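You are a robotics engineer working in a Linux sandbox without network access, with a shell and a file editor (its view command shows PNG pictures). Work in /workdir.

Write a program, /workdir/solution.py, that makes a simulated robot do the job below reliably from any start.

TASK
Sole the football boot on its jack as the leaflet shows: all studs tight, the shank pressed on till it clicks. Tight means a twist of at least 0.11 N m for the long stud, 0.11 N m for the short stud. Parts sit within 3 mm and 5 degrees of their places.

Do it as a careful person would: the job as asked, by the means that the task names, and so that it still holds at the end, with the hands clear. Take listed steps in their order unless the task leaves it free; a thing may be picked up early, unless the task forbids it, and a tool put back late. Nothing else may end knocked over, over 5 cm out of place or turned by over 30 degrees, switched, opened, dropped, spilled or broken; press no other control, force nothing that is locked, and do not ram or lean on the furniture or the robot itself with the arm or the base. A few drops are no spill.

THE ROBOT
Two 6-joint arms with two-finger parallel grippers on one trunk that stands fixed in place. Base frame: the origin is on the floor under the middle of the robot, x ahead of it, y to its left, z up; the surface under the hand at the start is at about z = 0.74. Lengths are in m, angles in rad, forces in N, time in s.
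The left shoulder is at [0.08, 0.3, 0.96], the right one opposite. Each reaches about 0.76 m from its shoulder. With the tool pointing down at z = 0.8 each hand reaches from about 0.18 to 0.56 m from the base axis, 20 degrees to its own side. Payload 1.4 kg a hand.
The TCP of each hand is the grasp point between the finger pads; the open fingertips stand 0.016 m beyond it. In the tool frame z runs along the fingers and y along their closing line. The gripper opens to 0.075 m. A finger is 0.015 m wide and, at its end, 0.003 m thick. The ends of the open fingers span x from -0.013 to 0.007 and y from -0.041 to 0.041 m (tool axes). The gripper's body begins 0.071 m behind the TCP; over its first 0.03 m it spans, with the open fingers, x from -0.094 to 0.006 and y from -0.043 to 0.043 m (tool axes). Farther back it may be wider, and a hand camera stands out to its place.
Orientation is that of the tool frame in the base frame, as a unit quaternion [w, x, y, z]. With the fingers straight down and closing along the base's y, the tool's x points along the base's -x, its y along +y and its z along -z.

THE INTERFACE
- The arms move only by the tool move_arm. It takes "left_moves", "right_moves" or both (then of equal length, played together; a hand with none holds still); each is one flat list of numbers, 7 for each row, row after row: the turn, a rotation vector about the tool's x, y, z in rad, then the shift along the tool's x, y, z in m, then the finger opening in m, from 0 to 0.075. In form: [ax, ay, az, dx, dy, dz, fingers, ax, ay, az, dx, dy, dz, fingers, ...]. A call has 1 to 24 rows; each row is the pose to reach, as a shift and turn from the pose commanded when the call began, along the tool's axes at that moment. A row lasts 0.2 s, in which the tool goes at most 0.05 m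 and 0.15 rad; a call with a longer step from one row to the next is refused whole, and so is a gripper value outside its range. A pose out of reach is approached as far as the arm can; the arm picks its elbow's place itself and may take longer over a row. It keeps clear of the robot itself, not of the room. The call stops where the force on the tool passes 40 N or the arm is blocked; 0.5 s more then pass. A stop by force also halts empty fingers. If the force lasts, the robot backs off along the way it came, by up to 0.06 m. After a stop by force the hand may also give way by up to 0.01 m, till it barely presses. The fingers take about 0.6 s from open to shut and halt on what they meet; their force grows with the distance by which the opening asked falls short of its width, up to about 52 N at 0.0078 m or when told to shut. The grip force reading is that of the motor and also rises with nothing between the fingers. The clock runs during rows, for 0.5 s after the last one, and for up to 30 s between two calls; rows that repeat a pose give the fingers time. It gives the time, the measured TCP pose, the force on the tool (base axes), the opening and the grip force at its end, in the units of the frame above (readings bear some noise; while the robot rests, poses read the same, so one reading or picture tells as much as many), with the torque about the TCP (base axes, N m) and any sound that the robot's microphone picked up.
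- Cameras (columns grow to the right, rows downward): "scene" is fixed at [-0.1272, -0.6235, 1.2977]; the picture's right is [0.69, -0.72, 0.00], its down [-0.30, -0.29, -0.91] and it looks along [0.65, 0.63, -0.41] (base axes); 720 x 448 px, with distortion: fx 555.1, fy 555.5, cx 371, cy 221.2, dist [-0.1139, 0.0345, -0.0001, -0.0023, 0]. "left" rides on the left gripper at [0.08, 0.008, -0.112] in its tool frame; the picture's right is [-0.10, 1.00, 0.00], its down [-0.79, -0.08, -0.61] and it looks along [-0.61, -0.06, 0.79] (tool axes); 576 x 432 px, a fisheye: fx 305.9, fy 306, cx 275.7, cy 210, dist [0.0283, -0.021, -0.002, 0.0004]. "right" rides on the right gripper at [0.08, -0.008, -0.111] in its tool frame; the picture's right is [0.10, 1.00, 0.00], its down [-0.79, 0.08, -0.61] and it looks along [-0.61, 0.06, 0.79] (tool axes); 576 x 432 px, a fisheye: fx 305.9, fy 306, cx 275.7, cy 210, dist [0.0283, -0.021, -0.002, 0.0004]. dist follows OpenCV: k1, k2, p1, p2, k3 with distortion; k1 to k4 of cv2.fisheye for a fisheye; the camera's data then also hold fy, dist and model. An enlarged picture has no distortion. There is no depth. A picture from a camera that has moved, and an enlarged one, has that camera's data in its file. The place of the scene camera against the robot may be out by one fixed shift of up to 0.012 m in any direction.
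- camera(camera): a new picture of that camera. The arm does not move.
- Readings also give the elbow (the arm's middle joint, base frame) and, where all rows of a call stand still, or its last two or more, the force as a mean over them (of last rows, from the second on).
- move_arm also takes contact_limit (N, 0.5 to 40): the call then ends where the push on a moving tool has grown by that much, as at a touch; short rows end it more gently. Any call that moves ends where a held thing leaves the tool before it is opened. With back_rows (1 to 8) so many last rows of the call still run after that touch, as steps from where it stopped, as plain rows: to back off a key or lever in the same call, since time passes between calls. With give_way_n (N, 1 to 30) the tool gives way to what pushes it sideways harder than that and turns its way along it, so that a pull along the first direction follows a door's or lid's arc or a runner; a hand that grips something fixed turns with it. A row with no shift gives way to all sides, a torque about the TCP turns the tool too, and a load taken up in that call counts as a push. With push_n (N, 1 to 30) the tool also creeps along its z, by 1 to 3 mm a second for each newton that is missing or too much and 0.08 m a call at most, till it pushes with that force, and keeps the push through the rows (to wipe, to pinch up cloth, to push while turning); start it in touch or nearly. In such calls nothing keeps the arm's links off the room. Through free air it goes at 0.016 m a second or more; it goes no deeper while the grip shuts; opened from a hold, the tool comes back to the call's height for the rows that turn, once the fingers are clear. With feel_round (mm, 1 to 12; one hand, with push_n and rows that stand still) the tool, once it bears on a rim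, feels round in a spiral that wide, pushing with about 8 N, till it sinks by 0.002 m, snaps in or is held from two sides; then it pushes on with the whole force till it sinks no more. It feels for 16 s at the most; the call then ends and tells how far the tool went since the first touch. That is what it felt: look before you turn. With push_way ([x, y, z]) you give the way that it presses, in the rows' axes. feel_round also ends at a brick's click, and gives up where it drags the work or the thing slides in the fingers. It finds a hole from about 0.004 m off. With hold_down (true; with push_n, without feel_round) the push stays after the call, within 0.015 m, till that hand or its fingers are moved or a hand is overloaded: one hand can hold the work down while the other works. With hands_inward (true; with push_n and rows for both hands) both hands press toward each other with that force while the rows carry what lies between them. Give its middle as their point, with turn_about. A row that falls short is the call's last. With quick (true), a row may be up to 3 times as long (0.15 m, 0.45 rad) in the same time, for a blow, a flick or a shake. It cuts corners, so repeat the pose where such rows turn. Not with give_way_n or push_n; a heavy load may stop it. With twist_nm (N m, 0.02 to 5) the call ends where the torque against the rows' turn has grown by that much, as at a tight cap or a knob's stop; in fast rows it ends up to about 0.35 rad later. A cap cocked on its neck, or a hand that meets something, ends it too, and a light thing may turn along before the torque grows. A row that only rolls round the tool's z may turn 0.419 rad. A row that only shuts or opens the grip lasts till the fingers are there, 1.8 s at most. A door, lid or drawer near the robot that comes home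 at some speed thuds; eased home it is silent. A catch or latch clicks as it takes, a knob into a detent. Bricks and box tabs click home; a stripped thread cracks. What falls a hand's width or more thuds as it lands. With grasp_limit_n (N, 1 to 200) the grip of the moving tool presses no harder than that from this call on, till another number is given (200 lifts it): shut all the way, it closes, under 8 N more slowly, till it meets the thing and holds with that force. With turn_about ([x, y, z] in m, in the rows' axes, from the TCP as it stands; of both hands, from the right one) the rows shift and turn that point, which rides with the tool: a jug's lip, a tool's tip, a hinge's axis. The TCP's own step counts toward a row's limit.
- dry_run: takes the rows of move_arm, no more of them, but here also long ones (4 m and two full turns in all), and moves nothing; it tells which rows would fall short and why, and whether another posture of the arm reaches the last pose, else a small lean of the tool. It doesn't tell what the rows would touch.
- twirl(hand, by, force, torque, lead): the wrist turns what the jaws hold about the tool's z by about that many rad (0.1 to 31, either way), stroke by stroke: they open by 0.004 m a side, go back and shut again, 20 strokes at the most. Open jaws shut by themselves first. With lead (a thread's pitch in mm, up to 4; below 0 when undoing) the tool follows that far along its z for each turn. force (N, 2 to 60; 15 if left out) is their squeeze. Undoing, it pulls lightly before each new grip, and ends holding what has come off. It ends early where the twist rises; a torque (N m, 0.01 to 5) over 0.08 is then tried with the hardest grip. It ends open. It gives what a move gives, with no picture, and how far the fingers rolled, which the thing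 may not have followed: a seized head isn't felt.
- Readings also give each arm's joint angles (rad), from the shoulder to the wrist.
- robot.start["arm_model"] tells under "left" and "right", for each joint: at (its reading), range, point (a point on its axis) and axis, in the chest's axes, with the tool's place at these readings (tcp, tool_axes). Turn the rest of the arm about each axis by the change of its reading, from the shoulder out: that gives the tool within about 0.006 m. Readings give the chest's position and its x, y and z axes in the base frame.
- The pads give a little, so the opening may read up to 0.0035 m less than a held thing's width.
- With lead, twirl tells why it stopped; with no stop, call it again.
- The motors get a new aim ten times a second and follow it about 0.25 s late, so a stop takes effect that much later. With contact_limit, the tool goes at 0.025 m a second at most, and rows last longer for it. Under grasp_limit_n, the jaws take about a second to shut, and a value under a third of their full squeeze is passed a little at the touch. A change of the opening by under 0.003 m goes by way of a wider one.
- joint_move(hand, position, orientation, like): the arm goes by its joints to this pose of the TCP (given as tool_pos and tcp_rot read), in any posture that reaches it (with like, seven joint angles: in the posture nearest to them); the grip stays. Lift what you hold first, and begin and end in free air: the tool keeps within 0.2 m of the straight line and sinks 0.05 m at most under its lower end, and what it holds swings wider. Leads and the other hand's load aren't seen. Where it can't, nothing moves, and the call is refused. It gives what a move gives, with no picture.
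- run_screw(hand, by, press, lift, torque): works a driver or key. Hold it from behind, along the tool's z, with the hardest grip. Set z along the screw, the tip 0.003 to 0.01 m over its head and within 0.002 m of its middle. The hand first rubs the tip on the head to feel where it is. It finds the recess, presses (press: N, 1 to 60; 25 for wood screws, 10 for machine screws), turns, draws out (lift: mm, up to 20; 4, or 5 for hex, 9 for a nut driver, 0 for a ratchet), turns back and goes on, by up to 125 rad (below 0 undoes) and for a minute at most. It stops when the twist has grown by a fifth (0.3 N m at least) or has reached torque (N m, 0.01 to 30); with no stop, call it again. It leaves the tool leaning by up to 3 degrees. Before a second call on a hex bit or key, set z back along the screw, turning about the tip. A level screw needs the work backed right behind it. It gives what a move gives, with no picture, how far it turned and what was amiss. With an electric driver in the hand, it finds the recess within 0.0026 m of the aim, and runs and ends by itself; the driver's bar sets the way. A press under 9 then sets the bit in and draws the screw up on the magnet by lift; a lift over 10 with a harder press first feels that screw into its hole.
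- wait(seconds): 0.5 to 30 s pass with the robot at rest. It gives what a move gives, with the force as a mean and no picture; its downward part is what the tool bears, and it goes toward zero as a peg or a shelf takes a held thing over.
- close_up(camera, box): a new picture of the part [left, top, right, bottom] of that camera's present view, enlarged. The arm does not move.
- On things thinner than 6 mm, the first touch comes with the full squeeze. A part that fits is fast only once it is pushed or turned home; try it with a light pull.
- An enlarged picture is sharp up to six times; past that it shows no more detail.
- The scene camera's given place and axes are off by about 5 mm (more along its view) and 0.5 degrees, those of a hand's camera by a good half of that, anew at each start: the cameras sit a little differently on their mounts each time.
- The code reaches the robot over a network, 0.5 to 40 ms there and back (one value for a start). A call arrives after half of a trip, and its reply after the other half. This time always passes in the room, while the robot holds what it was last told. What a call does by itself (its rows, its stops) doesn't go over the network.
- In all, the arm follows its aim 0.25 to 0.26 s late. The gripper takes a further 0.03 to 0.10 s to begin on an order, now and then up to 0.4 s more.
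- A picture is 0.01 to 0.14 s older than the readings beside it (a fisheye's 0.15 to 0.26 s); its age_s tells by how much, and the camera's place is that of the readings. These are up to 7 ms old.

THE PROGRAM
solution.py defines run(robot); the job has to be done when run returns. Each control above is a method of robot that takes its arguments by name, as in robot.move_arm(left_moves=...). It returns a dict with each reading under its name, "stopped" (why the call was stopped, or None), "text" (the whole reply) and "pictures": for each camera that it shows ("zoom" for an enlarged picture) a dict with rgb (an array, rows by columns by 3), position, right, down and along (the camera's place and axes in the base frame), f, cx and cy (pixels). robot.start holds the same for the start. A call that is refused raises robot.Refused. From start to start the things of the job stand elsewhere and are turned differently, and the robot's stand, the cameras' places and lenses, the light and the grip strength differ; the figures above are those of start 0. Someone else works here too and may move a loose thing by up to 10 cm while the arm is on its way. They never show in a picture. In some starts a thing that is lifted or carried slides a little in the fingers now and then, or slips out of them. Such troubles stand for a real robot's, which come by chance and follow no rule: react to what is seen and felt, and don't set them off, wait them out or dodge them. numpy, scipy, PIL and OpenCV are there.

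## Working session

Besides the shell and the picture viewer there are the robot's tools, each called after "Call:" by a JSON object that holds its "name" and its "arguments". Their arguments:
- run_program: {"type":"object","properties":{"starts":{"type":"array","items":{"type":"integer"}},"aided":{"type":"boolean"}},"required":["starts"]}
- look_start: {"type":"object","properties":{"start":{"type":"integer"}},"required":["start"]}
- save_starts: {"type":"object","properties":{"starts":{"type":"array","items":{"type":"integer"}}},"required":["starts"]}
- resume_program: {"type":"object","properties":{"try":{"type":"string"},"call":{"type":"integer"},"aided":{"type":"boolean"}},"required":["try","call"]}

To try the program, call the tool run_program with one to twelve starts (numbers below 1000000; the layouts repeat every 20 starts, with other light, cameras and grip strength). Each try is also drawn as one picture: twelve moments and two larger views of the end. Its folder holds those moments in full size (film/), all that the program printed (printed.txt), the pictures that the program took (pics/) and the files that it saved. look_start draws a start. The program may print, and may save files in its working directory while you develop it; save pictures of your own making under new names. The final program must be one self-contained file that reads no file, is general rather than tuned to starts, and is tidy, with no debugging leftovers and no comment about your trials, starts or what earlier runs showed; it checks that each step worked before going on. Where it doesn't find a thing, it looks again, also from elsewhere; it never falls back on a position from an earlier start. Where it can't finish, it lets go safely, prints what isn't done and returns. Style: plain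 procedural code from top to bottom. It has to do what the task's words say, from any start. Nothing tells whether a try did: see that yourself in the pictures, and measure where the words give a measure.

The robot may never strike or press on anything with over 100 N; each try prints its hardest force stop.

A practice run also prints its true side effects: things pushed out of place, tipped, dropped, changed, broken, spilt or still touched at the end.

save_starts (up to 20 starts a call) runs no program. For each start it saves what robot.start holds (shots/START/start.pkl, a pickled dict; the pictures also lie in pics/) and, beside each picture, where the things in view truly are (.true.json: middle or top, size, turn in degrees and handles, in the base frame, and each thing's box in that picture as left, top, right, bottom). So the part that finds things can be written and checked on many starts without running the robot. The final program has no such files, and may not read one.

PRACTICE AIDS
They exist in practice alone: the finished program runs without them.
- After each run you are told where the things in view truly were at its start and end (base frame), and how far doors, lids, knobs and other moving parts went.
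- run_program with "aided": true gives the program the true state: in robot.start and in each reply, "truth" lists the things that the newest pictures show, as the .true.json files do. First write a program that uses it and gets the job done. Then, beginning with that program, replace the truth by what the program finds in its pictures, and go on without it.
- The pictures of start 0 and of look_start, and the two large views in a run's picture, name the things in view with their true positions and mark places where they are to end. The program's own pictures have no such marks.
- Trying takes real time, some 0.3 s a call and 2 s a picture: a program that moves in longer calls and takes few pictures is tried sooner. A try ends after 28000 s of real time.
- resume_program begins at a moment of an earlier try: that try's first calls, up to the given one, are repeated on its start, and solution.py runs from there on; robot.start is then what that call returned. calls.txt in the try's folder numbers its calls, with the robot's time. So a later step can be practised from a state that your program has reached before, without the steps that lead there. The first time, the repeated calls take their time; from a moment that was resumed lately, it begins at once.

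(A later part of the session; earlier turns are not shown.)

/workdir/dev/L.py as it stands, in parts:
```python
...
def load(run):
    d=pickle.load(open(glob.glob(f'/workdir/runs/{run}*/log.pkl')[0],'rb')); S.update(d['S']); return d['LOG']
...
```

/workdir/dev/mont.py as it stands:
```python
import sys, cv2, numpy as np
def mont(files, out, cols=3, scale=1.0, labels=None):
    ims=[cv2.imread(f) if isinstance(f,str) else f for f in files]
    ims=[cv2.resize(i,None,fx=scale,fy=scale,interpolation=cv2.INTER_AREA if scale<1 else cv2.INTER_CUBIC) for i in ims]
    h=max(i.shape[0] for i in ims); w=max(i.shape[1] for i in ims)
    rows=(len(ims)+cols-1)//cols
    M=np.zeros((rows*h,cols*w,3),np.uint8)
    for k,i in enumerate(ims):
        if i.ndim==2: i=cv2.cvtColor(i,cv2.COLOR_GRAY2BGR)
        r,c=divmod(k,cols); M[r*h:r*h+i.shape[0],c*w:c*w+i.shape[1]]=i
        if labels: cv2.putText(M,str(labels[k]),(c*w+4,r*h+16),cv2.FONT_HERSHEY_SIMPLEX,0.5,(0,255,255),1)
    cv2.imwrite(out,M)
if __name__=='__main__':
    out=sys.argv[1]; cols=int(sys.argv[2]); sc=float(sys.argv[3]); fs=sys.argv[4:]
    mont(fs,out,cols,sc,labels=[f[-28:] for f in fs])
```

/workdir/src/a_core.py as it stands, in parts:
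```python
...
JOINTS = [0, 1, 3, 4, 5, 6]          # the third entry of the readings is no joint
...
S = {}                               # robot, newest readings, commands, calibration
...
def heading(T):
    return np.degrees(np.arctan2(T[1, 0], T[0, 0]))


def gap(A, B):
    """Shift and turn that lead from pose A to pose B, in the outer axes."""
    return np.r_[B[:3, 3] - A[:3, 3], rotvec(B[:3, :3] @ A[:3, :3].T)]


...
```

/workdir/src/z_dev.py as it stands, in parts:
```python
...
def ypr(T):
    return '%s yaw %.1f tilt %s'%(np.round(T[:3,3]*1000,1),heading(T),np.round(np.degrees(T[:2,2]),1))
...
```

```bash
cd /workdir && cat src/e_holder.py src/f_stud.py src/g_shank.py src/h_way.py src/i_plate.py
```

```text
# ---------------------------------------------------------------- the stud holder
# Its frame lies amid the upper face, x along the long side.

def rounded(length, breadth, radius, n):
    """Points and outward directions round a rectangle with rounded corners."""
    X, out = [], []
    for k in range(4):
        turn = spin(90 * k)[:3, :3]
        a, b = np.array([length, breadth] if k % 2 == 0 else [breadth, length]) / 2 - radius
        side = np.linspace(-b, b, int(n * b / (length + breadth)) + 2)[1:-1]
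        arc = np.linspace(0, np.pi / 2, int(2 * n * radius / (length + breadth)) + 2)[1:]
        u = np.vstack([np.tile([1.0, 0, 0], (len(side), 1)), np.c_[np.cos(arc), np.sin(arc), 0 * arc]])
        centres = np.c_[np.full(len(u), a), np.r_[side, np.full(len(arc), b)], np.zeros(len(u))]
        X.append((centres + radius * u) @ turn.T)
        out.append(u @ turn.T)
    return np.vstack(X), np.vstack(out)


HOLDER_RING = rounded(0.15, 0.1, 0.004, 140)
HOLDER_THICK = 0.014
PLACES = np.array([(x, y, 0) for y in (-0.025, 0.025) for x in (-0.05, 0, 0.05)])


def holder_rim(eye):
    return slab(*HOLDER_RING, HOLDER_THICK, 0, eye, WARM, -1)


def stud_foot(c, colour, eye):
    across, sign = unit(np.cross(UP, eye - c)), -1 if colour == "red" else 1
    flanks = [segment(c + 0.0087 * out + 0.003 * UP, c + 0.0087 * out + 0.007 * UP, 5, out, WARM, sign) for out in (across, -across)]
    return np.vstack(flanks + [arc(c, 0.008, eye - c, 45, WARM, sign, 6)])


def holder_outline(eye):
    """The holder with its studs and its empty holes."""
    parts = [stud_foot(c, S["stock"][i], eye) if i in S["stock"] else arc(c, 0.003, eye - c, 165, LIGHT, 1, 12)
             for i, c in enumerate(PLACES)]
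    return unhidden(np.vstack([holder_rim(eye)] + parts), eye, PLACES[list(S["stock"])])


def is_wood(rgb):
    r, g, b = np.moveaxis(rgb.astype(float), -1, 0)
    return (r - b > 0.3 * r + 4) & (g > 0.5 * r) & (g < 0.85 * r)


def find_holder(picture, level):
    return locate(picture, is_wood, HOLDER_RING[0], holder_rim, level, 0.004, 0.7)


def studs_on(picture, H):
    """The colour of the stud at each taken place of the holder, or None if the hand hides a place."""
    patch = np.array(list(product((-0.003, 0, 0.003), (-0.003, 0, 0.003), (0.008, 0.011))))
    hidden, studs = hand_mask(picture).astype(float), {}
    for i, X in enumerate(PLACES):
        uv = pixels(picture, apply(H, X + patch))
        if sample(hidden, uv).mean() > 0.3 or not ((uv > 0) & (uv < hidden.shape[::-1])).all():
            return None
        rgb = np.stack([sample(c, uv) for c in cv2.split(picture["rgb"].astype(np.float32))], 1)
        if np.mean(rgb[:, 1] < 0.45 * rgb[:, 0]) > 0.5:
            studs[i] = "red"
        elif np.mean(rgb[:, 2] > 0.72 * rgb[:, 0]) > 0.4:
            studs[i] = "silver"
    return studs


# ---------------------------------------------------------------- the studs
# A stud's frame lies amid its seat, z along its axis; the threaded spigot hangs below.

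SPIGOT = 0.006


def find_spigot(picture):
    """The grey spigot before the yellow plate, in a picture whose camera is given in a socket's frame.

    Returns the level direction across the line of sight, its offset that way, its height, and how clear it is.
    """
    across = unit(np.cross(UP, picture["T"][:3, 3]))
    sides, heights = np.arange(-110, 111) * 1e-4, np.arange(-8, 17) * 2.5e-4
    uv = pixels(picture, sides[:, None] * across + heights[:, None, None] * UP)
    r, b = (sample(picture["rgb"][..., c].astype(float), uv) for c in (0, 2))
    warmth = np.clip((r - b) / (r + 8), 0.1, 0.65)
    inside, flank = ndi.uniform_filter(warmth, (6, 41)), ndi.uniform_filter(warmth, (6, 13))
    score = np.minimum(flank[:, 7:-69], flank[:, 69:-7]) - inside[:, 38:-38]
    row, column = np.unravel_index(score.argmax(), score.shape)
    return across[:2], sides[column + 38], heights[row], score.max()


def spigot_place(pictures):
    """Level offset and height of the spigot's visible part against the socket's bore, or None."""
    across, sides, heights, scores = map(np.array, zip(*map(find_spigot, pictures)))
    print("  spigot", np.round(sides * 1000, 1), np.round(heights * 1000, 1), np.round(scores, 2))  # DEV
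    if scores.min() < 0.07:
        return None
    return np.r_[np.linalg.lstsq(across, sides, rcond=None)[0], heights.mean()]


# ---------------------------------------------------------------- the shank
# Its frame lies amid the upper face, x along the long side.

SHANK_RING = rounded(0.0692, 0.021, 0.009, 70)
SHANK_THICK = 0.008
SHANK_HOLES = np.array([[-0.021, 0, 0], [0.021, 0, 0]])


def shank_rim(eye):
    return slab(*SHANK_RING, SHANK_THICK, 0.0005, eye, LIGHT, 1)


def shank_outline(eye):
    return np.vstack([shank_rim(eye)] + [arc(c, 0.003, eye - c, 160, LIGHT, 1, 12) for c in SHANK_HOLES])


def is_dark(rgb):
    light = rgb.max(2)
    return light < 0.6 * np.median(light[light > 3])


def find_shank(picture, level):
    return locate(picture, is_dark, SHANK_RING[0], shank_outline, level, 0.002, 0.7)


# ---------------------------------------------------------------- ways, searches and grips

TABLE = 0.74
CAMERA_HULL = np.array([*product((0.05, 0.092), (-0.02, 0.02), (-0.1, -0.13))])
PALM_HULL = np.array([*product((0.006, -0.04), (-0.045, 0.045), [-0.03]),
                      *product((0.006, -0.044, -0.094), (-0.05, 0, 0.05), (-0.071, -0.1)),
                      *product((-0.01, -0.044, -0.08), (-0.035, 0, 0.035), (-0.14, -0.18, -0.22)), *CAMERA_HULL])
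HULL = np.array([*product([0.006], (-0.041, 0, 0.041), [0.016]), *PALM_HULL])


def clearance(hand, T, hull=HULL):
    """How far the hand at this pose stays from the boot and its studs."""
    W = S["boot"].get(hand, S["boot"].get(OTHER[hand]))
    if W is None:
        return 1.0
    X = apply(inv(W) @ T, hull)
    edge, out = (a[::4, :2] for a in PLATE_RING)
    nearest = np.linalg.norm(X[:, None, :2] - edge, axis=2).argmin(1)
    beside = ((X[:, :2] - edge[nearest]) * out[nearest]).sum(1)
    return np.maximum(beside - 0.008, X[:, 2] - 0.019).min()


def off_holder(X):
    """How far these points stay from the stud holder."""
    X = apply(inv(S["holder"]), X)
    return np.maximum((np.abs(X[:, :2]) - [0.075, 0.05]).max(1), X[:, 2]).min()


def below(hand):
    """Where a thing that leaves the hand comes down: on the boot or on the table."""
    T, W = tool(hand), S["boot"][hand]
    over_boot = clearance(hand, shift(z=-1) @ T, np.zeros((1, 3))) < 0
    return np.r_[T[:2, 3], W[2, 3] if over_boot else TABLE]


def ease(hand, T):
    """How well the arm can work at this pose beside the boot; below 0 it cannot."""
    return min(room(hand, T) - 0.2, 20 * (clearance(hand, T) - 0.012))


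def ease_at(hand, T):
    """The same for a grip, which is approached from above."""
    return min(ease(hand, T), ease(hand, shift(z=0.05) @ T))


def way_round(hand, A, T):
    """Poses from A to T, on a short way that keeps the hand well off the boot."""
    def backed(P, distance, height):
        return shift(*unit(P[:2, 0]) * distance, height) @ P

    def length(corners):
        return np.linalg.norm(np.diff([P[:3, 3] for P in corners], axis=0), axis=1).sum()

    middle = nudge(A, gap(A, T) / 2)
    steps = list(product((0, 0.07, 0.14, 0.21), (0, 0.04, 0.1)))
    routes = [[A, T]] + [[A, shift(-back, 0, up) @ middle, T] for back, up in steps[1:]]
    routes += [[A] + [backed(A, *a)] * any(a) + [backed(T, *b)] * any(b) + [T] for a, b in product(steps, steps)]
    need = min(0.02, clearance(hand, A), clearance(hand, T)) - 0.006
    best = (np.inf, None)
    for corners in sorted(routes, key=length):
        if length(corners) > best[0]:
            break
        way = [P for a, b in zip(corners, corners[1:]) for P in line(a, b)]
        clear = np.array([clearance(hand, P) for P in way])
        cost = length(corners) + 3 * np.maximum(0.028 - clear, 0).sum()
        if clear.min() >= need and cost < best[0] and all(room(hand, P) > 0.1 for P in corners[1:-1]):
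            best = (cost, way)
    if best[1] is None:
        raise Failed(f"the {hand} hand finds no way round the boot")
    return best[1]


def travel(hand, T, opening=None, rise=0.0):
    """Rises, then goes to T; where it is stopped, it tries again from higher up. False if it does not get there."""
    if not rise and np.abs(gap(S["aim"][hand], T)).max() < 1e-4:
        return True
    for attempt in range(3):
        while rise > 0.004 and room(hand, shift(z=rise) @ S["aim"][hand]) < 0.05:
            rise /= 2
        A = shift(z=rise) @ S["aim"][hand]
        first = line(S["aim"][hand], A, 0.02) if rise else []
        if play(hand, first + way_round(hand, A, T) + [T] * 3, opening) or np.linalg.norm(gap(tool(hand), T)[:3]) < 0.025:
            return True
        rise = 0.05
    return False


def park(hand, rise=0.0):
    travel(hand, tool_at((0.36, 0.33 * SIDE[hand], 0.97), 0, 25), rise=rise)


def search(hand, find, point):
    """What find(picture) gives: looks at the point first, then round about it and from other sides."""
    around = sorted(product((0, -0.1, 0.1), (0, 0.13, -0.13)), key=np.linalg.norm)
    for turn, (x, y) in [(0, around[0]), (-25, around[0]), (25, around[0])] + [(0, step) for step in around[1:]]:
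        spot = np.asarray(point) + [x, y, 0]
        for elevation, distance in ((55, 0.28), (45, 0.27), (36, 0.28), (30, 0.33)):
            T = viewing(spot, bearing(hand, spot) + turn, elevation, distance)
            if ease(hand, T) > 0:
                travel(hand, T, OPEN)
                found = find(look(hand))
                if found is not None:
                    return found
                break
    return None


def follow(hand, W, model, rough=None, least=0.6, slack=FREE):
    """Pose in a new picture of a thing that was at W, or None if it is there no more."""
    W, share = track(look(hand), W, model, slack=slack, rough=rough)
    return W if share > least else None


def take(hand, W, renew, grip, opening, widths, within, hover=0.0):
    """Grips the thing at W and lifts it; grip is the tool's pose in its frame, renew(W) its pose in a new picture.

    Where the fingers have little room, they line up at the height hover and go straight down from there.
    Returns the thing's pose in the tool's axes, or None with the hand open above the place.
    """
    seen = [W]

    def target():
        seen.append(renew(seen[-1]))
        return None if seen[-1] is None else shift(z=hover) @ seen[-1] @ grip

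    travel(hand, shift(z=0.04) @ W @ grip, opening)
    if steer(hand, target, within, above=0.012 - 0.7 * hover) is not None:
        if hover:
            lift(hand, gap(tool(hand), seen[-1] @ grip)[2] - 0.001, 0.002, rest=2)
            print("  down", np.round(gap(tool(hand), seen[-1] @ grip) * 1000, 1))  # DEV
        G = inv(tool(hand)) @ seen[-1]
        fingers(hand, 0)
        if widths[0] < width(hand) < widths[1]:
            if target() is not None:
                print("  on closing", fmt(inv(G) @ inv(tool(hand)) @ seen[-1]), width(hand))  # DEV
                G = inv(tool(hand)) @ seen[-1]
            lift(hand, 0.045)
            return G
        fingers(hand, opening)
    lift(hand, 0.04, 0.02)
    return None


# ---------------------------------------------------------------- step 2: the plate

PLATE_GRIP = corner_at((-0.033, 0.008, -0.004), 4.6, 48)


def see_boot(hand, point):
    """Finds the bare boot; the hand stays where it looked from."""
    for turn, elevation, distance in ((0, 32, 0.28), (-15, 38, 0.28), (15, 30, 0.32), (0, 45, 0.3), (0, 28, 0.38)):
        travel(hand, viewing(point, -43 * SIDE[hand] + turn, elevation, distance), OPEN)
        W = find_sockets(look(hand), point[2])
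        if W is not None:
            W, share = track(zoom(hand, W[:3, 3], 0.13), W, socket_outline, 3)
            if share > 0.5:
                S["boot"][hand] = W
                return
    raise Failed("the boot is not found")


def take_plate(point):
    """The left hand picks the plate up by its waist."""
    for attempt in range(4):
        W = search("left", lambda picture: find_plate(picture, point[2]), point)
        if W is None:
            point = np.array([0.48, 0.28, TABLE + 0.013])
            W = search("left", lambda picture: find_plate(picture, point[2]), point)
        if W is None:
            raise Failed("the plate is not found")
        point = W[:3, 3]
        renew = lambda W: follow("left", W, plate_outline, plate_rim)
        G = take("left", W, renew, PLATE_GRIP, OPEN, (0.05, 0.064), (0.002, 0.0012))
        if G is not None:
            return G
    raise Failed("the plate cannot be gripped")


def plate_on_boot(W):
    """The plate's pose, expected near W, as the right camera sees it."""
    picture = zoom("right", S["boot"]["right"][:3, 3], 0.15)
    W, share = track(picture, W, plate_outline, rough=plate_rim)
    print(" plate on boot", fmt(inv(S["boot"]["right"]) @ W), round(share, 2))  # DEV
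    return W if share > 0.6 else find_plate(look("right"), W[2, 3])


def seated(W):
    D = inv(S["boot"]["right"]) @ W
    return np.abs(apply(D, SOCKETS) - SOCKETS).max(0) @ [0.2, 0.2, 1] < 0.0032


def lay_plate(G):
    """The left hand lays the held plate over the sockets, guided by the right camera. True once it lies home."""
    boot = S["boot"]["right"]
    link = [boot @ inv(S["boot"]["left"])]      # from the left hand's readings to the right hand's

    def over_boot(height):
        W = plate_on_boot(link[-1] @ tool("left") @ G)
        if W is None:
            return None
        link.append(W @ inv(tool("left") @ G))
        return inv(link[-1]) @ boot @ shift(z=height) @ inv(G)

    over = corrected("left", S["boot"]["left"] @ shift(z=0.04) @ inv(G))
    lift("left", over[2, 3] + 0.01 - S["aim"]["left"][2, 3], 0.03)
    go("left", over, step=0.025, rest=3)
    for attempt in range(6):
        if steer("left", lambda: over_boot(0.009), (0.0009, 0.002)) is not None:
            lift("left", -0.013, 0.003, rest=2)
            if over_boot(0) is not None and seated(link[-1] @ tool("left") @ G):
                break
    else:
        raise Failed("the plate does not go over the sockets")
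    fingers("left", OPEN)
    lift("left", 0.04, rest=1)
    W = plate_on_boot(boot)
    return W is not None and seated(W)


def fit_plate():
    point = np.array([0.53, 0.38, TABLE + 0.019])
    for attempt in range(4):
        try:
            G = take_plate(point)
            checkpoint("plateheld")  # DEV
            if lay_plate(G):
                return
        except Slipped as reason:
            print(reason)
            W = plate_on_boot(S["boot"]["right"])
            if W is not None and seated(W):
                return
        point = below("left") + 0.009 * UP
    raise Failed("the plate does not lie on the sockets")
```

```bash
cd /workdir && cat src/k_shank.py src/m_run.py src/z_dev.py; cat dev/L.py dev/ls.py dev/pk.py dev/ed.py dev/e21.py
```

```text
# ---------------------------------------------------------------- step 5: the shank
# Only the left hand can press it on, holding it by its ends. From any other grip it is first laid within that hand's reach.

SHANK_LEVEL = TABLE + SHANK_THICK
ON_PEGS = shift(*PEGS.mean(0) + SHANK_THICK * UP)
PEG_HEIGHT = 0.0073
BY_ENDS, BY_SIDES = (0.064, 0.073), (0.017, 0.04)       # finger openings that hold it
PRESS_LEAN = 30


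def shank_grip(turn, lean):
    return spin(turn) @ corner_at((-0.0015, 0, 0.0018 - SHANK_THICK), 0, lean)


def grip_score(hand, T):
    """How easy a grip is, up to 1; below 0 the hand cannot make it."""
    aside = abs((heading(T) - bearing(hand, T[:3, 3])) % 360 - 180)
    if aside > 62:
        return -1
    above = shift(z=0.05) @ T
    return min(1, (62 - aside) / 20, (off_holder(apply(T, CAMERA_HULL)) + 0.004) / 0.025,
               *((room(hand, P) - 0.15) / 0.45 for P in (T, above)), *(clearance(hand, P, PALM_HULL) / 0.025 for P in (T, above)))


def shank_grips(hand, W):
    """The grips within reach, the best first: heading in the shank's frame, slant to it, and lean.

    A slanting grip by the sides turns the shank straight.
    """
    W = shift(W[0, 3], W[1, 3], max(W[2, 3], SHANK_LEVEL)) @ spin(heading(W))
    scores = {}
    for turn, slant, lean in [*product((90, -90), [0], (30, 35, 42, 48)), *product((0, 180), range(-40, 41, 10), (30, 35, 42, 48))]:
        worth = 2 if fit_to_press(hand, turn, lean) else 1 - abs(slant) / 100 - abs(turn % 180) / 400 - lean / 300
        scores[turn, slant, lean] = worth * grip_score(hand, W @ shank_grip(turn + slant, lean))
    return sorted((grip for grip in scores if scores[grip] > 0), key=scores.get, reverse=True)


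def fit_to_press(hand, turn, lean):
    return hand == "left" and turn % 180 and lean == PRESS_LEAN


def take_shank(hand):
    """Picks the shank up. Returns the grip's heading and lean, or None if it is not in this hand's reach."""
    for attempt in range(4):
        point = S["shank"]
        W = search(hand, lambda picture: find_shank(picture, point[2]), point)
        grips = [] if W is None else shank_grips(hand, W)
        print(" shank", hand, None if W is None else ypr(W), grips[:4])  # DEV
        if W is not None:
            S["shank"] = W[:3, 3]
        if not grips:
            return None
        turn, slant, lean = grips[attempt // 2 % len(grips)]
        renew = lambda W: follow(hand, W, shank_outline, shank_rim, slack=LEVEL)
        widths, within, hover = (BY_ENDS, (0.001, 0.003), 0.011) if turn % 180 else (BY_SIDES, (0.0025, 0.0015), 0)
        if take(hand, W, renew, shank_grip(turn + slant, lean), OPEN, widths, within, hover) is not None:
            return turn % 180, lean
    return None


def pass_shank(hand, G):
    """Lays the held shank on a free spot where the left hand can take it by its ends."""
    def score(W):
        by_ends = max(grip_score("left", W @ shank_grip(turn, PRESS_LEAN)) for turn in (90, -90))
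        return min(grip_score(hand, W @ inv(G)), by_ends, off_holder(W[None, :3, 3]) / 0.05 - 1)

    W = max((shift(0.38, y, SHANK_LEVEL) @ spin(yaw) for y in (0.12, 0.18, 0.06) for yaw in range(0, 360, 15)), key=score)
    print(" spot", ypr(W), score(W))  # DEV
    travel(hand, shift(z=0.04) @ W @ inv(G), rise=0.03)
    go(hand, corrected(hand, shift(z=0.018) @ W @ inv(G)), step=0.01, rest=0)
    touch_down(hand, 0.05)
    fingers(hand, min(width(hand) + 0.025, OPEN))
    lift(hand, 0.05, 0.015)
    S["shank"] = W[:3, 3]


def sole_close_up():
    picture = zoom("left", (S["boot"]["left"] @ ON_PEGS)[:3, 3] + 0.01 * UP, 0.085)
    W, share = track(picture, S["boot"]["left"], sole_outline, 12, NEAR, rough=plate_rim)
    if share > 0.55:
        S["boot"]["left"] = W
    else:
        see_sole("left")
    return picture


def pegs_showing(picture):
    """Whether both pegs show their yellow tips where the holes of the seated shank lie, with its dark body between."""
    patch = np.array([*product(*[np.linspace(-0.0015, 0.0015, 5)] * 2, [PEG_HEIGHT])])
    shares = []
    for X in (PEGS[0], PEGS[1], PEGS.mean(0), PEGS[0] - [0.008, 0, 0], PEGS[1] + [0.008, 0, 0]):
        uv = pixels(picture, apply(S["boot"]["left"], X + patch))
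        shares.append(is_yellow(np.stack([sample(c, uv) for c in cv2.split(picture["rgb"].astype(np.float32))], 1)).mean())
    print("  pegs", shares)  # DEV
    return min(shares[:2]) > 0.4 and max(shares[2:]) < 0.2


def press_shank(G):
    """Lines the held shank up over the pegs and presses it on until it clicks."""
    seen = []

    def held():
        return nudge(G, np.median(seen[-3:], axis=0)) if seen else G

    def hover():
        picture = sole_close_up()
        expected, slack = picture["tool"] @ held(), (0.004, 0.004, 0.004, 0.05, 0.03, 0.05)
        X, share, _ = fit([picture], expected, shank_outline, (3, 2, 2), slack, hand_mask)
        if share < 0.9:
            X, share = max((X, share), track(picture, expected, shank_outline, 8, slack, rough=shank_rim), key=lambda f: f[1])
        print("  shank", ypr(inv(S["boot"]["left"] @ ON_PEGS) @ X), round(share, 2), "in hand", fmt(inv(G) @ inv(picture["tool"]) @ X))  # DEV
        if share > 0.7:
            seen.append(gap(G, inv(picture["tool"]) @ X))
        return S["boot"]["left"] @ ON_PEGS @ shift(z=PEG_HEIGHT + 0.003) @ inv(held())

    travel("left", S["boot"]["left"] @ ON_PEGS @ shift(z=0.04) @ inv(G), rise=0.03)
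    see_sole("left")
    for attempt in range(4):
        if steer("left", hover, (0.0008, 0.0015), above=0.004) is None:
            continue
        checkpoint("pegs")  # DEV
        lined_up, clicked = S["aim"]["left"], False
        for step in range(8 + 2 * attempt):
            lift("left", -0.006, 0.002)
            clicked = any(sound in str(S["read"].get("heard")) for sound in ("snap", "click"))
            if clicked:
                lift("left", -0.009, 0.003)
                break
        print("  pressed", step, clicked)  # DEV
        go("left", shift(z=-0.013) @ lined_up, step=0.008)
        if clicked or pegs_showing(sole_close_up()):
            fingers("left", OPEN)
            lift("left", 0.03, rest=2)
            see_sole("left")
            return pegs_showing(sole_close_up())
        lift("left", 0.02, rest=2)
    raise Failed("the shank does not go onto its pegs")


def fit_shank():
    hand = "right"
    for attempt in range(8):
        park(OTHER[hand])
        try:
            grip = take_shank(hand)
            checkpoint("shank" + hand)  # DEV
            if grip is None:
                S["shank"][2], hand = SHANK_LEVEL, OTHER[hand]
            elif not fit_to_press(hand, *grip):
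                pass_shank(hand, inv(shank_grip(*grip)))
                hand = "left"
            elif press_shank(inv(shank_grip(*grip))):
                return
            else:
                S["shank"] = (S["boot"]["left"] @ ON_PEGS)[:3, 3]
        except Slipped as reason:
            print(reason)
            S["shank"] = below(hand) + SHANK_THICK * UP
    raise Failed("the shank cannot be picked up")


# ---------------------------------------------------------------- the job

def prepare():
    """Calibrates the hands' cameras, finds the boot, and notes where to begin looking for the parts."""
    pause()
    for hand in HANDS:
        calibrate(hand)
    for hand in HANDS:
        lift(hand, 0.08, 0.03)
    for hand in HANDS:
        see_boot(hand, np.array([0.54, 0.09, 0.905]))
    checkpoint("seen")  # DEV


def fit_long_studs():
    park("left")
    survey_holder("right")
    for k in (0, 1):
        fit_stud("left", k, "red")


def fit_short_studs():
    for hand, k in (("left", 2), ("right", 3), ("right", 4), ("right", 5)):
        fit_stud(hand, k, "silver")


def clear_hands():
    """Sets down what is still held, and takes both hands away from the work."""
    for hand in HANDS:
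        try:
            if S["opening"][hand] == 0 and width(hand) > 0.004 and not held_fast(hand):
                travel(hand, tool_at((0.36, 0.24 * SIDE[hand], TABLE + 0.07), 0, 35), rise=0.04)
                touch_down(hand, tool(hand)[2, 3] - TABLE + 0.01)
            if S["opening"][hand] < LOOSE:
                fingers(hand, min(width(hand) + 0.02, OPEN))
            park(hand, rise=0.04)
        except (Failed, S["robot"].Refused) as reason:
            print(f"The {hand} hand could not be parked: {reason}")


def run(robot):
    robot = Counting(robot); VERB[0] = 0  # DEV
    begin(robot)
    S["holder"] = shift(0.44, -0.15, TABLE + HOLDER_THICK)
    S["shank"] = np.array([0.57, -0.15, SHANK_LEVEL])
    steps = [("sole plate", fit_plate), ("long studs", fit_long_studs), ("short studs", fit_short_studs), ("shank", fit_shank)]
    steps = [steps[i] for i in STEPS]  # DEV
    try:
        prepare()
        while steps:
            steps[0][1]()
            checkpoint("done" + steps[0][0].replace(" ", ""))  # DEV
            steps.pop(0)
    except (Failed, robot.Refused) as reason:
        print(f"Not done: {', '.join(name for name, _ in steps)} ({reason}).")
    except Exception: import traceback; print(traceback.format_exc())  # DEV
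    clear_hands()
    if not steps:
        print("The plate lies on the boot, all studs are tight, and the shank has clicked on.")
    dump()  # DEV


import pickle, time, inspect
np.set_printoptions(suppress=True, linewidth=220)
LOG=[]; T0=time.time(); NCALL=[0]
def extra(r):
    return [l for l in r['text'].split('\n') if not l.startswith(('time_s','left_','right_','chest','left joints','right joints'))]
VERB=[2]
def lag(hand):
    return np.linalg.solve(forward(hand, joints(hand))[1], gap(tool(hand), S['aim'][hand]))
def trace(h,options=None):
    if not VERB[0] and not extra(S['read']): return
    r=S['read']; e=gap(S['aim'][h],tool(h))
    print(h[0],'t=%.1f'%r['time_s'],'err',np.round(e[:3]*1000,1),'lag',np.round(lag(h)*1000).astype(int),'F',r[h+'_contact_force'],'T',r[h+'_ft_torque'],'w',r[h+'_gripper_width'],r[h+'_finger_force'],*extra(r))
def keep(p):
    LOG.append(dict({k:v for k,v in p.items() if k!='layers'},name=S.get('tag',''),read={k:v for k,v in S['read'].items() if k not in('pictures','text')},aim=dict(S['aim']),boot=dict(S['boot']),empty=list(S['empty']),by=[f.function for f in inspect.stack()[2:6]]))
def dump():
    pickle.dump(dict(LOG=LOG,S={k:v for k,v in S.items() if k not in ('robot','read')}),open('log.pkl','wb'))
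    print('real time',round(time.time()-T0))
def fmt(T):
    return str(np.round(T[:3,3]*1000,1))+' '+str(np.round(np.degrees(rotvec(T[:3,:3])),2))
def ypr(T):
    return '%s yaw %.1f tilt %s'%(np.round(T[:3,3]*1000,1),heading(T),np.round(np.degrees(T[:2,2]),1))
class Counting:
    def __init__(s,r,n=0): s.r=r; s.start=r.start; s.Refused=r.Refused; NCALL[0]=n
    def __getattr__(s,k):
        f=getattr(s.r,k)
        def g(**a):
            NCALL[0]+=1
            return f(**a)
        return g
def checkpoint(name):
    d={k:v for k,v in S.items() if k not in ('robot','read')}
    d['read']={k:v for k,v in S['read'].items() if k!='pictures'}; d['ncall']=NCALL[0]
    pickle.dump(d,open('cp_%s.pkl'%name,'wb')); print('== checkpoint',name,'call',NCALL[0],'t',S['read']['time_s'],'real',round(time.time()-T0))
def restore(robot,run,name):
    import glob
    S.update(pickle.load(open(glob.glob('/workdir/runs/%s*/cp_%s.pkl'%(run,name))[0],'rb'))); S['robot']=Counting(robot,S['ncall'])
def truth(name):
    return [t for t in S['read'].get('truth',[]) if t['name']==name]
STEPS=[0,1,2,3]
import sys,glob; sys.path.insert(0,'/workdir/dev')
exec(''.join(open(f).read() for f in sorted(glob.glob('/workdir/src/[a-z]_*.py'))))
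from mont import mont
def load(run):
    d=pickle.load(open(glob.glob(f'/workdir/runs/{run}*/log.pkl')[0],'rb')); S.update(d['S']); return d['LOG']
def dev(p):
    p=dict(p,layers=colour_layers(p['rgb']))
    if 'read' in p: S['read']=p['read']
    return p
def overlay(p,O=None,k=2,mask=None,pts=None,crop=None):
    im=p['rgb'][:,:,::-1].copy()
    if mask is not None: im[mask>0]=(im[mask>0]*.7+np.array([60,0,0])).astype(np.uint8)
    o=np.zeros(2)
    if crop is not None:
        c,hw=crop; hw=np.broadcast_to(hw,2); o=np.clip(np.round(c-hw),0,np.array(im.shape[1::-1])-2*hw).astype(int); im=im[o[1]:o[1]+2*hw[1],o[0]:o[0]+2*hw[0]]
    im=cv2.resize(im,None,fx=k,fy=k,interpolation=cv2.INTER_CUBIC)
    if O is not None:
        for q in pixels(p,O[:,:3]): cv2.circle(im,tuple(((q-o+.5)*k-.5).round().astype(int).clip(-9999,9999)),1,(255,255,0),-1)
    if pts is not None:
        for q in pts: cv2.circle(im,tuple(((q-o+.5)*k-.5).round().astype(int).clip(-9999,9999)),2,(255,0,255),-1)
    return im
def offline(s=0):
    class R0: start=pickle.load(open(f'/workdir/shots/{s}/start.pkl','rb'))
    begin(R0); return R0.start
from L import *
LOG=load(sys.argv[1])
a,b=(float(sys.argv[2]),float(sys.argv[3])) if len(sys.argv)>3 else (0,1e9)
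for i,p in enumerate(LOG):
    c=p['camera']; r=p['read']
    if a<=r['time_s']<=b: print(i,c,'zoom' if p.get('model')!='fisheye' else 'fish','t=%.1f'%r['time_s'],'w',r['left_gripper_width'],r['right_gripper_width'],np.round(p['tool'][:3,3]*1000) if 'tool' in p else '',p.get('by',[])[:3])
from L import *
L=load(sys.argv[1]); idx=eval('np.r_[%s]'%sys.argv[2]); cols=int(sys.argv[3]) if len(sys.argv)>3 else 3; sc=float(sys.argv[4]) if len(sys.argv)>4 else .8
ims=[]
for i in idx:
    im=L[i]['rgb'][:,:,::-1]
    if im.shape[:2]!=(432,576): im=cv2.resize(im,None,fx=432/im.shape[0],fy=432/im.shape[0],interpolation=cv2.INTER_AREA)
    ims.append(im)
mont(ims,'/workdir/dev/m1.png',cols,sc,labels=['%d %s %.1f'%(i,L[i]['camera'],L[i]['read']['time_s']) for i in idx])
def edit(p,*pairs):
    p='/workdir/src/'+p; s=open(p).read()
    for a,b in pairs:
        assert s.count(a)==1,(p,a,s.count(a))
        s=s.replace(a,b)
    open(p,'w').write(s)
def resume_log(robot,run,name,i,ncall):
    import glob
    restore(robot,run,name)
    p=pickle.load(open(glob.glob('/workdir/runs/%s*/log.pkl'%run)[0],'rb'))['LOG'][i]
    S['aim']=dict(p['aim']); S['boot']=dict(p['boot']); S['empty']=list(p['empty']); S['read']=robot.start; NCALL[0]=ncall
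def run(robot):
    resume_log(robot,'034_start63','in2',85,253)
    hand,k='left',2; S['opening'][hand]=WIDE
    VERB[0]=0
    high,low=swing_range(hand,k)
    centre=S['aim'][hand]@inv(stud_grip(high))
    print('centre offset',fmt(inv(socket(hand,k))@centre))
    ends={high:centre,low:centre}
    def way(start, stop, step, height=0.0):
        return [ends[start] @ stud_grip(start)] + swing(ends[start], ends[stop], start, stop, stud_grip(0), step, height)
    def line_up(start, stop):
        poses = way(start, stop, 18, 0.004)
        play(hand, [S["aim"][hand]] + line(S["aim"][hand], poses[0]) + poses[1:] + poses[-1:] * 3, WIDE, quick=True)
        miss = gap(tool(hand), see_socket(hand, k) @ stud_grip(stop))
        print("   end", round(stop), np.round(miss * 1000, 1))  # DEV
        ends[stop] = nudge(ends[stop], 0.8 * miss)
    def rep(tag):
        r=S['read']; X=inv(socket(hand,k))@tool(hand)@shift(*CORNER); yaw=(heading(X)+360)%360-180
        ya=(heading(inv(socket(hand,k))@S['aim'][hand])+360)%360-180
        print(tag,'aim %.0f yaw %.1f'%(ya,yaw),'corner',np.round(spin(-yaw)[:3,:3]@X[:3,3]*1000,1),'F',r[hand+'_contact_force'],'T',r[hand+'_ft_torque'],'w',r[hand+'_gripper_width'],r[hand+'_finger_force'],r['stopped'])
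    line_up(high,low); line_up(low,high); line_up(high,low); line_up(low,high)
    for n in range(4):
        back=[] if n==0 else [S["aim"][hand]] + way(low, high, 22, 0.004)[1:] + [ends[high] @ stud_grip(high)]
        turn=way(high,low,12)
        play(hand,back+turn,[LOOSE]*len(back)+[FIRM]*len(turn),quick=True); rep('fast')
    line_up(low,high)
    for n in range(7):
        turn=way(high,low,6)[:9]
        play(hand,turn[:1]*2,FIRM); rep('shut')
        if n%2==0:
            ok=play(hand,turn[1:],twist_nm=0.15); rep('twist_nm')
        else:
            for T in turn[1:]:
                ok=play(hand,[T]); rep('  step')
                if not ok: break
        fingers(hand,WIDE)
        line_up(low,high)
    dump()
```

```bash
cd /workdir && ls runs | tail -30; grep -n "" runs/036_start52/printed.txt | sed -n '95,220p' | cut -c1-260
```

```text
028_start20
028_start21
028_start23
028_start38
029_start20
030_start20
030_start21
030_start23
030_start38
031_start20
031_start21
031_start30
031_start38
032_start21
032_start28
032_start32
032_start37
033_start41
033_start45
033_start48
033_start52
034_start48
034_start52
034_start63
034_start66
035_start63
036_start52
036_start63
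036_start66
036_start71
95:   end 28 [ 1.4  0.4 -5.6  1.5 11.2 -3.4]
96:   end -82 [  4.3   1.    3.   -3.4 -17.2   4. ]
97:   end 28 [ 1.9  0.5  1.1 -1.5 -3.7  1.6]
98:   end 28 [ 0.6 -3.1  0.2 -6.3  3.7 -6. ]
99:   end 28 [-1.  -0.8 -2.1  0.8  6.3 -0. ]
100:   end 28 [-1.7  0.2  2.6  3.   2.3  0.2]
101:   end 28 [ 1.1  1.6  2.7  0.3 -9.6  1.2]
102: twists [0.07, 0.07, 0.06, 0.06, 0.09, 0.08, 0.11, 0.09, 0.11, 0.08, 0.11, 0.08, 0.08, 0.1, 0.07, 0.06, 0.08, 0.12, 0.1, 0.21, 0.49] turned 2224 range 28 -82 strokes 22 56.8
103:== checkpoint home2 call 265 t 550.0 real 1133
104: locate holder_rim [381.7 -76.3 763.4] yaw 79.6 tilt [-3.6 -1.5] 0.71 1.0 0.0006893444177811591
105: stock {2: 'silver', 3: 'silver', 5: 'silver'}
106:   miss [-18.4   9.6 -43.   35.2  10.5 -11.6]
107:   miss [-0.9 -6.2 -9.6 15.8  6.8  3.4]
108:   miss [  0.4  -0.9 -12.9  -2.7   4.2   0.3]
109:   miss [-0.4 -0.6  0.9  2.4 -3.1  3.9]
110:  on closing [-0.4  0.3  0.7] [ 0.04  0.32 -0.26] 0.0162
111:   miss [ -3.6   5.6 -23.4  28.9  -7.2   2.3]
112:   miss [ -3.3   2.7   5.9   7.  -11.   -8.1]
113:   miss [ 0.5 -2.2  1.   1.3  2.2  3.8]
114:   miss [-0.3 -0.6  0.1  0.7 -0.9  1.2]
115:  bore right [-0.6  0.5  0. ] [-0.  0.  0.] 1.0
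116:  spigot [0. 0.] [0. 0.] [0.33 0.19]
117:  stud [0.8 1.  4. ] yaw 63.3 tilt [-0.7 -0.3] place [0. 0. 0.] 0.0162
118:== checkpoint in3 call 295 t 592.9 real 1230
119:  turned [-0.4 -0.1  4.8] [-0.47 -0.23 -4.29]
120:   end 81 [  4.2  -3.1  -4.9 -15.3  11.3   5.7]
121:   end -5 [ -0.1   2.3  -6.2  17.7 -11.   -1.9]
122:   end 81 [ -0.7  -1.8  -6.  -10.5  11.5   3.1]
123:   end -5 [ 0.8 -0.3 -1.9  6.3 -3.8 -1.6]
124:   end 81 [ 1.1  1.4  0.9  0.5 -7.5 -2. ]
125:   end 81 [ 0.  -0.4 -1.4 -2.9 -1.4  1.4]
126:   end 81 [ 0.3 -0.4  2.7  2.8  0.6 -0.3]
127:   end 81 [-0.6  0.4 -2.2 -2.4  2.6  1.6]
128:   end 81 [-0.1  0.  -1.2 -0.5  3.  -2. ]
129:   end 81 [-0.2  0.1  2.   2.2 -4.5  0.3]
130: twists [0.07, 0.11, 0.09, 0.07, 0.07, 0.09, 0.05, 0.13, 0.09, 0.04, 0.1, 0.1, 0.07, 0.07, 0.04, 0.08, 0.09, 0.09, 0.08, 0.07, 0.09, 0.05, 0.08, 0.13, 0.31, 0.44] turned 2174 range 81 -5 strokes 27 54.5
131:== checkpoint home3 call 348 t 721.5 real 1523
132: locate holder_rim [377.3 -75.4 762.1] yaw 79.7 tilt [-3.6 -1.9] 0.81 1.0 0.0005565027700173194
133: stock {3: 'silver', 5: 'silver'}
134:   miss [-17.3   4.7 -38.1  50.3  12.2   2.2]
135:   miss [  0.7  -4.9 -12.7  -5.7   3.1  -2.4]
136:   miss [ 0.8 -0.7 -9.8 -0.6  0.5 -0.1]
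137:   miss [-1.6 -0.1 -1.4 -1.1 -0.1  3.3]
138:  on closing [ 0.8 -0.6  0.4] [-0.14 -0.32  0.09] 0.0157
139:   miss [  7.6   2.9 -19.4   5.5  -4.5   2.6]
140:   miss [ -1.6  -2.3   3.1   0.  -16.2  -1.8]
141:   miss [-0.4  0.2  0.7 -3.8  0.7 -4.9]
142:  bore right [-1.3 -0.1 -0. ] [-0.  0.  0.] 1.0
143:  spigot [ 0.1 -0.1] [0. 0.] [0.39 0.27]
144:  stud [2.  2.5 3.7] yaw 57.1 tilt [-0.4 -0.6] place [0.1 0.  0. ] 0.0156
145:== checkpoint in4 call 375 t 758.3 real 1588
146:  turned [-0.8  0.   5.1] [ -0.15  -0.57 -13.04]
147:   end 78 [  5.7   2.3  -0.6 -12.7   2.8   6.7]
148:   end -14 [  0.8   6.8  -6.9  18.6 -11.8  -7.9]
149:   end 78 [  6.1   1.5   2.    9.9 -15.3  -2.4]
150:   end -14 [-0.2  1.7 -0.9  4.2 -4.7  0.4]
151:   end 78 [ 2.2  1.2  3.2  4.  -6.5 -1.7]
152:   end -14 [ 0.8  2.1  2.1  4.3 -2.4 -3.4]
153:   end 78 [  2.5   1.6   3.3  -0.4 -13.4  -4.9]
154:  sole share right 0.0851465931147206
155: locate plate_outline [ 740.1 -137.5  952.2] yaw -19.3 tilt [1.8 2.5] 0.31 0.3 0.016944997578927503
156:  sole share right 0.26560609018153425
157: locate plate_outline [ 661.9 -153.1  951.4] yaw 145.3 tilt [-4.9 -8.3] 0.33 0.29 0.002679140769565645
158:  sole share right 0.24194662225291463
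159: locate plate_outline [ 706.9 -208.7  944. ] yaw 141.6 tilt [-4.5 -8.8] 0.33 0.23 0.006035560217659311
160:   end -14 [  4.    0.7  -6.  -18.9  15.7  -6.6]
161:   end 78 [-0.1  1.   3.1  7.9 -1.4  3.4]
162:   end 78 [ 4.  -0.9 -1.3 -4.1  4.6  0.9]
163:   end -14 [ -1.9  -1.    2.3   9.9 -11.2   3.9]
164:  sole share right 0.4318687430478309
165: locate plate_outline [532.1 108.2 932.3] yaw -71.8 tilt [1.2 1.8] 0.49 0.2 0.0016240788062289687
166:   end 78 [ -6.4  -0.9 -33.4 -41.   94.5   0.4]
167:  sole share right 0.10426325907497455
168: locate plate_outline [ 823.8 -155.4  930.7] yaw -18.0 tilt [-4.   1.2] 0.31 0.48 0.018617561943432892
169:   end -14 [-0.   0.2 -8.8 -5.4 10.2  4.5]
170:  sole share right 0.3482142857142857
171: locate plate_outline [589.5 148.  917.1] yaw -124.3 tilt [-2.2  3. ] 0.51 0.23 0.002207928693015787
172:r t=848.6 err [ 5.4 10.7 15.1] lag [   3   99 -182  173   59  -10] F [-10.3, -3.9, -1.5] T [-0.08, 0.14, -0.01] w 0.0378 0.0 stops so far: 1, the hardest at 40 N stopped in row 3 (right hand): the force on the tool passed its limit at 40 N (the readings ar
173:r t=849.9 err [ 8.5 11.9 16.6] lag [   7   98 -185  195   72  -13] F [-11.9, -5.8, -1.6] T [0.08, 0.02, 0.03] w 0.0378 0.0 right hand out of reach, approached as far as the arm can: row 2 (row 2: the arm can't take that pose from this posture; short by 0.0
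174:   end 78 [-18.9 -10.9 -39.1 -84.1 144.2 -13.3]
175:r t=851.2 err [20.8 -0.2 11.9] lag [  163 -3098  6274 -4189   895  1916] F [-7.9, -5.5, -0.7] T [-0.01, 0.16, 0.04] w 0.0381 0.1 right hand out of reach, approached as far as the arm can: row 3 (row 3: the arm can't take that pose from this posture; short 
176:   end -14 [  -10.2    -0.9     2.9    26.    139.  -1627.1]
177:r t=854.9 err [14.8 -0.1 21.7] lag [   120   5471 -11080   6513    627   1474] F [-4.1, -3.1, -0.1] T [0.06, 0.0, 0.04] w 0.0381 0.2 right hand out of reach, approached as far as the arm can: row 15 (row 15: the arm can't take that pose from this posture; 
178:   end 78 [  -1.3   -4.6    0.1 -156.4 -108.5 1645.9]
179:r t=858.6 err [30.9 26.7 79.1] lag [  -131  13497 -27434  14746   -675  -1292] F [0.2, 0.6, 5.9] T [0.06, 0.12, -0.06] w 0.0378 0.1 right hand out of reach, approached as far as the arm can: row 15 (row 15: the arm can't take that pose from this posture; s
180:  sole share right 0.525894538606403
181: locate plate_outline [561.3 106.  965.2] yaw -90.9 tilt [-7.5 -4.8] 0.53 0.98 0.00021386128587086472
182:   end -14 [  -10.6    -6.6    -1.1   324.6   134.1 -1511.7]
183:r t=860.2 err [20.8 22.3 54.2] lag [ -120  2558 -5084  3361  -638 -1434] F [-24.9, -13.0, -2.1] T [0.07, 0.24, -0.09] w 0.0377 0.0 right hand out of reach, approached as far as the arm can: row 2 (row 2: the arm can't take that pose from this posture; shor
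184:  sole share right 0.32285372249458444
185: locate plate_outline [701.6 230.  965.2] yaw 68.0 tilt [0. 0.] 0.32 0.0 0.02
186:r t=863.3 err [17.3 14.8 24.9] lag [  -8 -488 1055 -556   -7  -54] F [4.5, 1.7, 2.2] T [0.02, 0.06, 0.01] w 0.0379 0.1 stops so far: 3, the hardest at 40 N
187:  sole share right 0.3173050041934582
188: locate plate_outline [692.7 211.1 965.2] yaw 68.0 tilt [0. 0.] 0.32 0.0 0.02
189:r t=866.4 err [13.2 12.7  6.4] lag [  -7 -360  733 -383   -3  -57] F [5.7, 3.2, 0.9] T [-0.02, 0.06, 0.03] w 0.0379 0.2 stops so far: 4, the hardest at 40 N stopped in row 5 (right hand): the force on the tool passed its limit at 40 N (the readings are fro
190:  sole share right 0.27606771835321275
191: locate plate_outline [680.7 185.  965.2] yaw 68.0 tilt [0. 0.] 0.32 0.0 0.02
192:r t=868.9 err [-6.  -2.8 -6.5] lag [   1  151 -323  170    5    1] F [-30.4, -14.7, -9.3] T [-0.01, 0.16, -0.02] w 0.0379 0.2 right hand out of reach, approached as far as the arm can: row 3 (row 3: the arm can't take that pose from this posture; short by 
193:r t=871.0 err [  1.2   0.1 -10.5] lag [  1 -39  40 -26   0   0] F [8.5, 3.8, 1.1] T [-0.05, 0.04, 0.0] w 0.0378 0.0 stops so far: 4, the hardest at 40 N
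194:   end 78 [ -3.7 -11.1   5.1  63.3  64.4  42. ]
195:r t=872.4 err [21.1  4.2 12. ] lag [ -150  4638 -9392  5806  -796 -2165] F [-4.7, -1.6, 0.7] T [0.02, -0.01, -0.06] w 0.0377 0.0 right hand out of reach, approached as far as the arm can: row 4 (row 4: the arm can't take that pose from this posture; short 
196:   end -14 [   -3.3     1.4    -0.8   268.    170.2 -1865.7]
197:r t=874.2 err [ 6.2 22.7 64.1] lag [  -33  3591 -7135  4551    -3  -945] F [-17.6, -7.0, -1.0] T [0.14, -0.37, -0.03] w 0.0379 0.1 right hand out of reach, approached as far as the arm can: row 6 (row 6: the arm can't take that pose from this posture; shor
198:   end 78 [  17.8   -3.7   -1.    37.   347.  -640.1]
199:r t=875.2 err [22.3 10.3 28.5] lag [   6 -367  807 -405   26   49] F [6.9, 2.9, 0.2] T [0.06, 0.07, 0.05] w 0.0379 0.0 right hand out of reach, approached as far as the arm can: row 2 (row 2: the arm can't take that pose from this posture; short by 0.01 m 
200:   end -14 [   12.      2.8    -1.6   427.    419.1 -2187.4]
201:r t=880.0 err [ 3.2 21.6 64.3] lag [  -144   5174 -10303   5913   -594   -975] F [-2.2, 0.1, 3.2] T [0.04, 0.09, -0.05] w 0.0384 0.5 right hand out of reach, approached as far as the arm can: row 20 (row 20: the arm can't take that pose from this posture; 
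202:   end 78 [  1.7   2.1   4.3 -34.  -39.6  14.4]
203:r t=881.0 err [42.6 -1.  69.8] lag [   158  -9818  20204 -11050    730   1356] F [-1.5, -1.7, 9.3] T [0.07, 0.29, -0.09] w 0.0384 0.7 right hand out of reach, approached as far as the arm can: row 2 (row 2: the arm can't take that pose from this posture; s
204:  sole share right 0.31103092783505154
205: locate plate_outline [609.3 172.  942.5] yaw -126.4 tilt [-5.5  0.8] 0.55 0.29 0.002672531033932791
206:r t=883.3 err [10.5 17.1 35.6] lag [ -14 -332  775 -393    2 -116] F [8.5, 2.5, 0.8] T [0.03, 0.09, 0.0] w 0.0381 0.1 stops so far: 6, the hardest at 40 N stopped in row 2 (right hand): the force on the tool passed its limit at 40 N (the readings are from 
207:r t=885.6 err [ 2.4  1.6 16.7] lag [ -4  20  20  -7 -11  -3] F [5.9, 0.7, 4.0] T [0.0, 0.14, 0.01] w 0.0381 0.7 stops so far: 6, the hardest at 40 N
208:   end -14 [  -16.1     6.5   -42.8   104.9   221.4 -1583. ]
209:Not done: short studs, shank (row 22 steps farther than a row can; nothing moved).
210:l t=887.8 err [ 1.  -3.7  6.3] lag [-11   7  17 -14   3   0] F [1.2, 1.7, 1.2] T [0.01, -0.02, -0.03] w 0.0747 0.1 stops so far: 6, the hardest at 40 N
211:r t=893.4 err [0.8 0.7 6.7] lag [ 1 26 -4  9  6  2] F [1.5, -0.5, -0.1] T [0.03, -0.02, 0.03] w 0.038 0.1 stops so far: 6, the hardest at 40 N
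212:real time 1870
```

```bash
cd /workdir/dev && cat > /tmp/t.py <<'E'
from L import *
LOG=load('036_start52')
for i,p in enumerate(LOG):
    r=p['read']
    if 755<r['time_s']<850 and p['camera']=='right':
        W=p['boot']['right']
        q=np.array(r['right_joint angles'])[JOINTS]
        print(i,'t=%.1f'%r['time_s'],p['by'][:2],'tool',np.round(p['tool'][:3,3]*1000),'hd %.0f'%((heading(p['tool'])+360)%360-180),'err',np.round(gap(p['aim']['right'],p['tool'])*1000).astype(int),'q',np.round(q,2),'F',r['right_contact_force'],'prior',ypr(W))
print(S['arm']['right']['range'])
E
PYTHONPATH=. python /tmp/t.py
```

```text
Traceback (most recent call last):
  File "/tmp/t.py", line 1, in <module>
    from L import *
  File "/workdir/dev/L.py", line 2, in <module>
    exec(''.join(open(f).read() for f in sorted(glob.glob('/workdir/src/[a-z]_*.py'))))
    ~~~~^^^^^^^^^^^^^^^^^^^^^^^^^^^^^^^^^^^^^^^^^^^^^^^^^^^^^^^^^^^^^^^^^^^^^^^^^^^^^^^
  File "<string>", line 5, in <module>
ModuleNotFoundError: No module named 'cv2'
```

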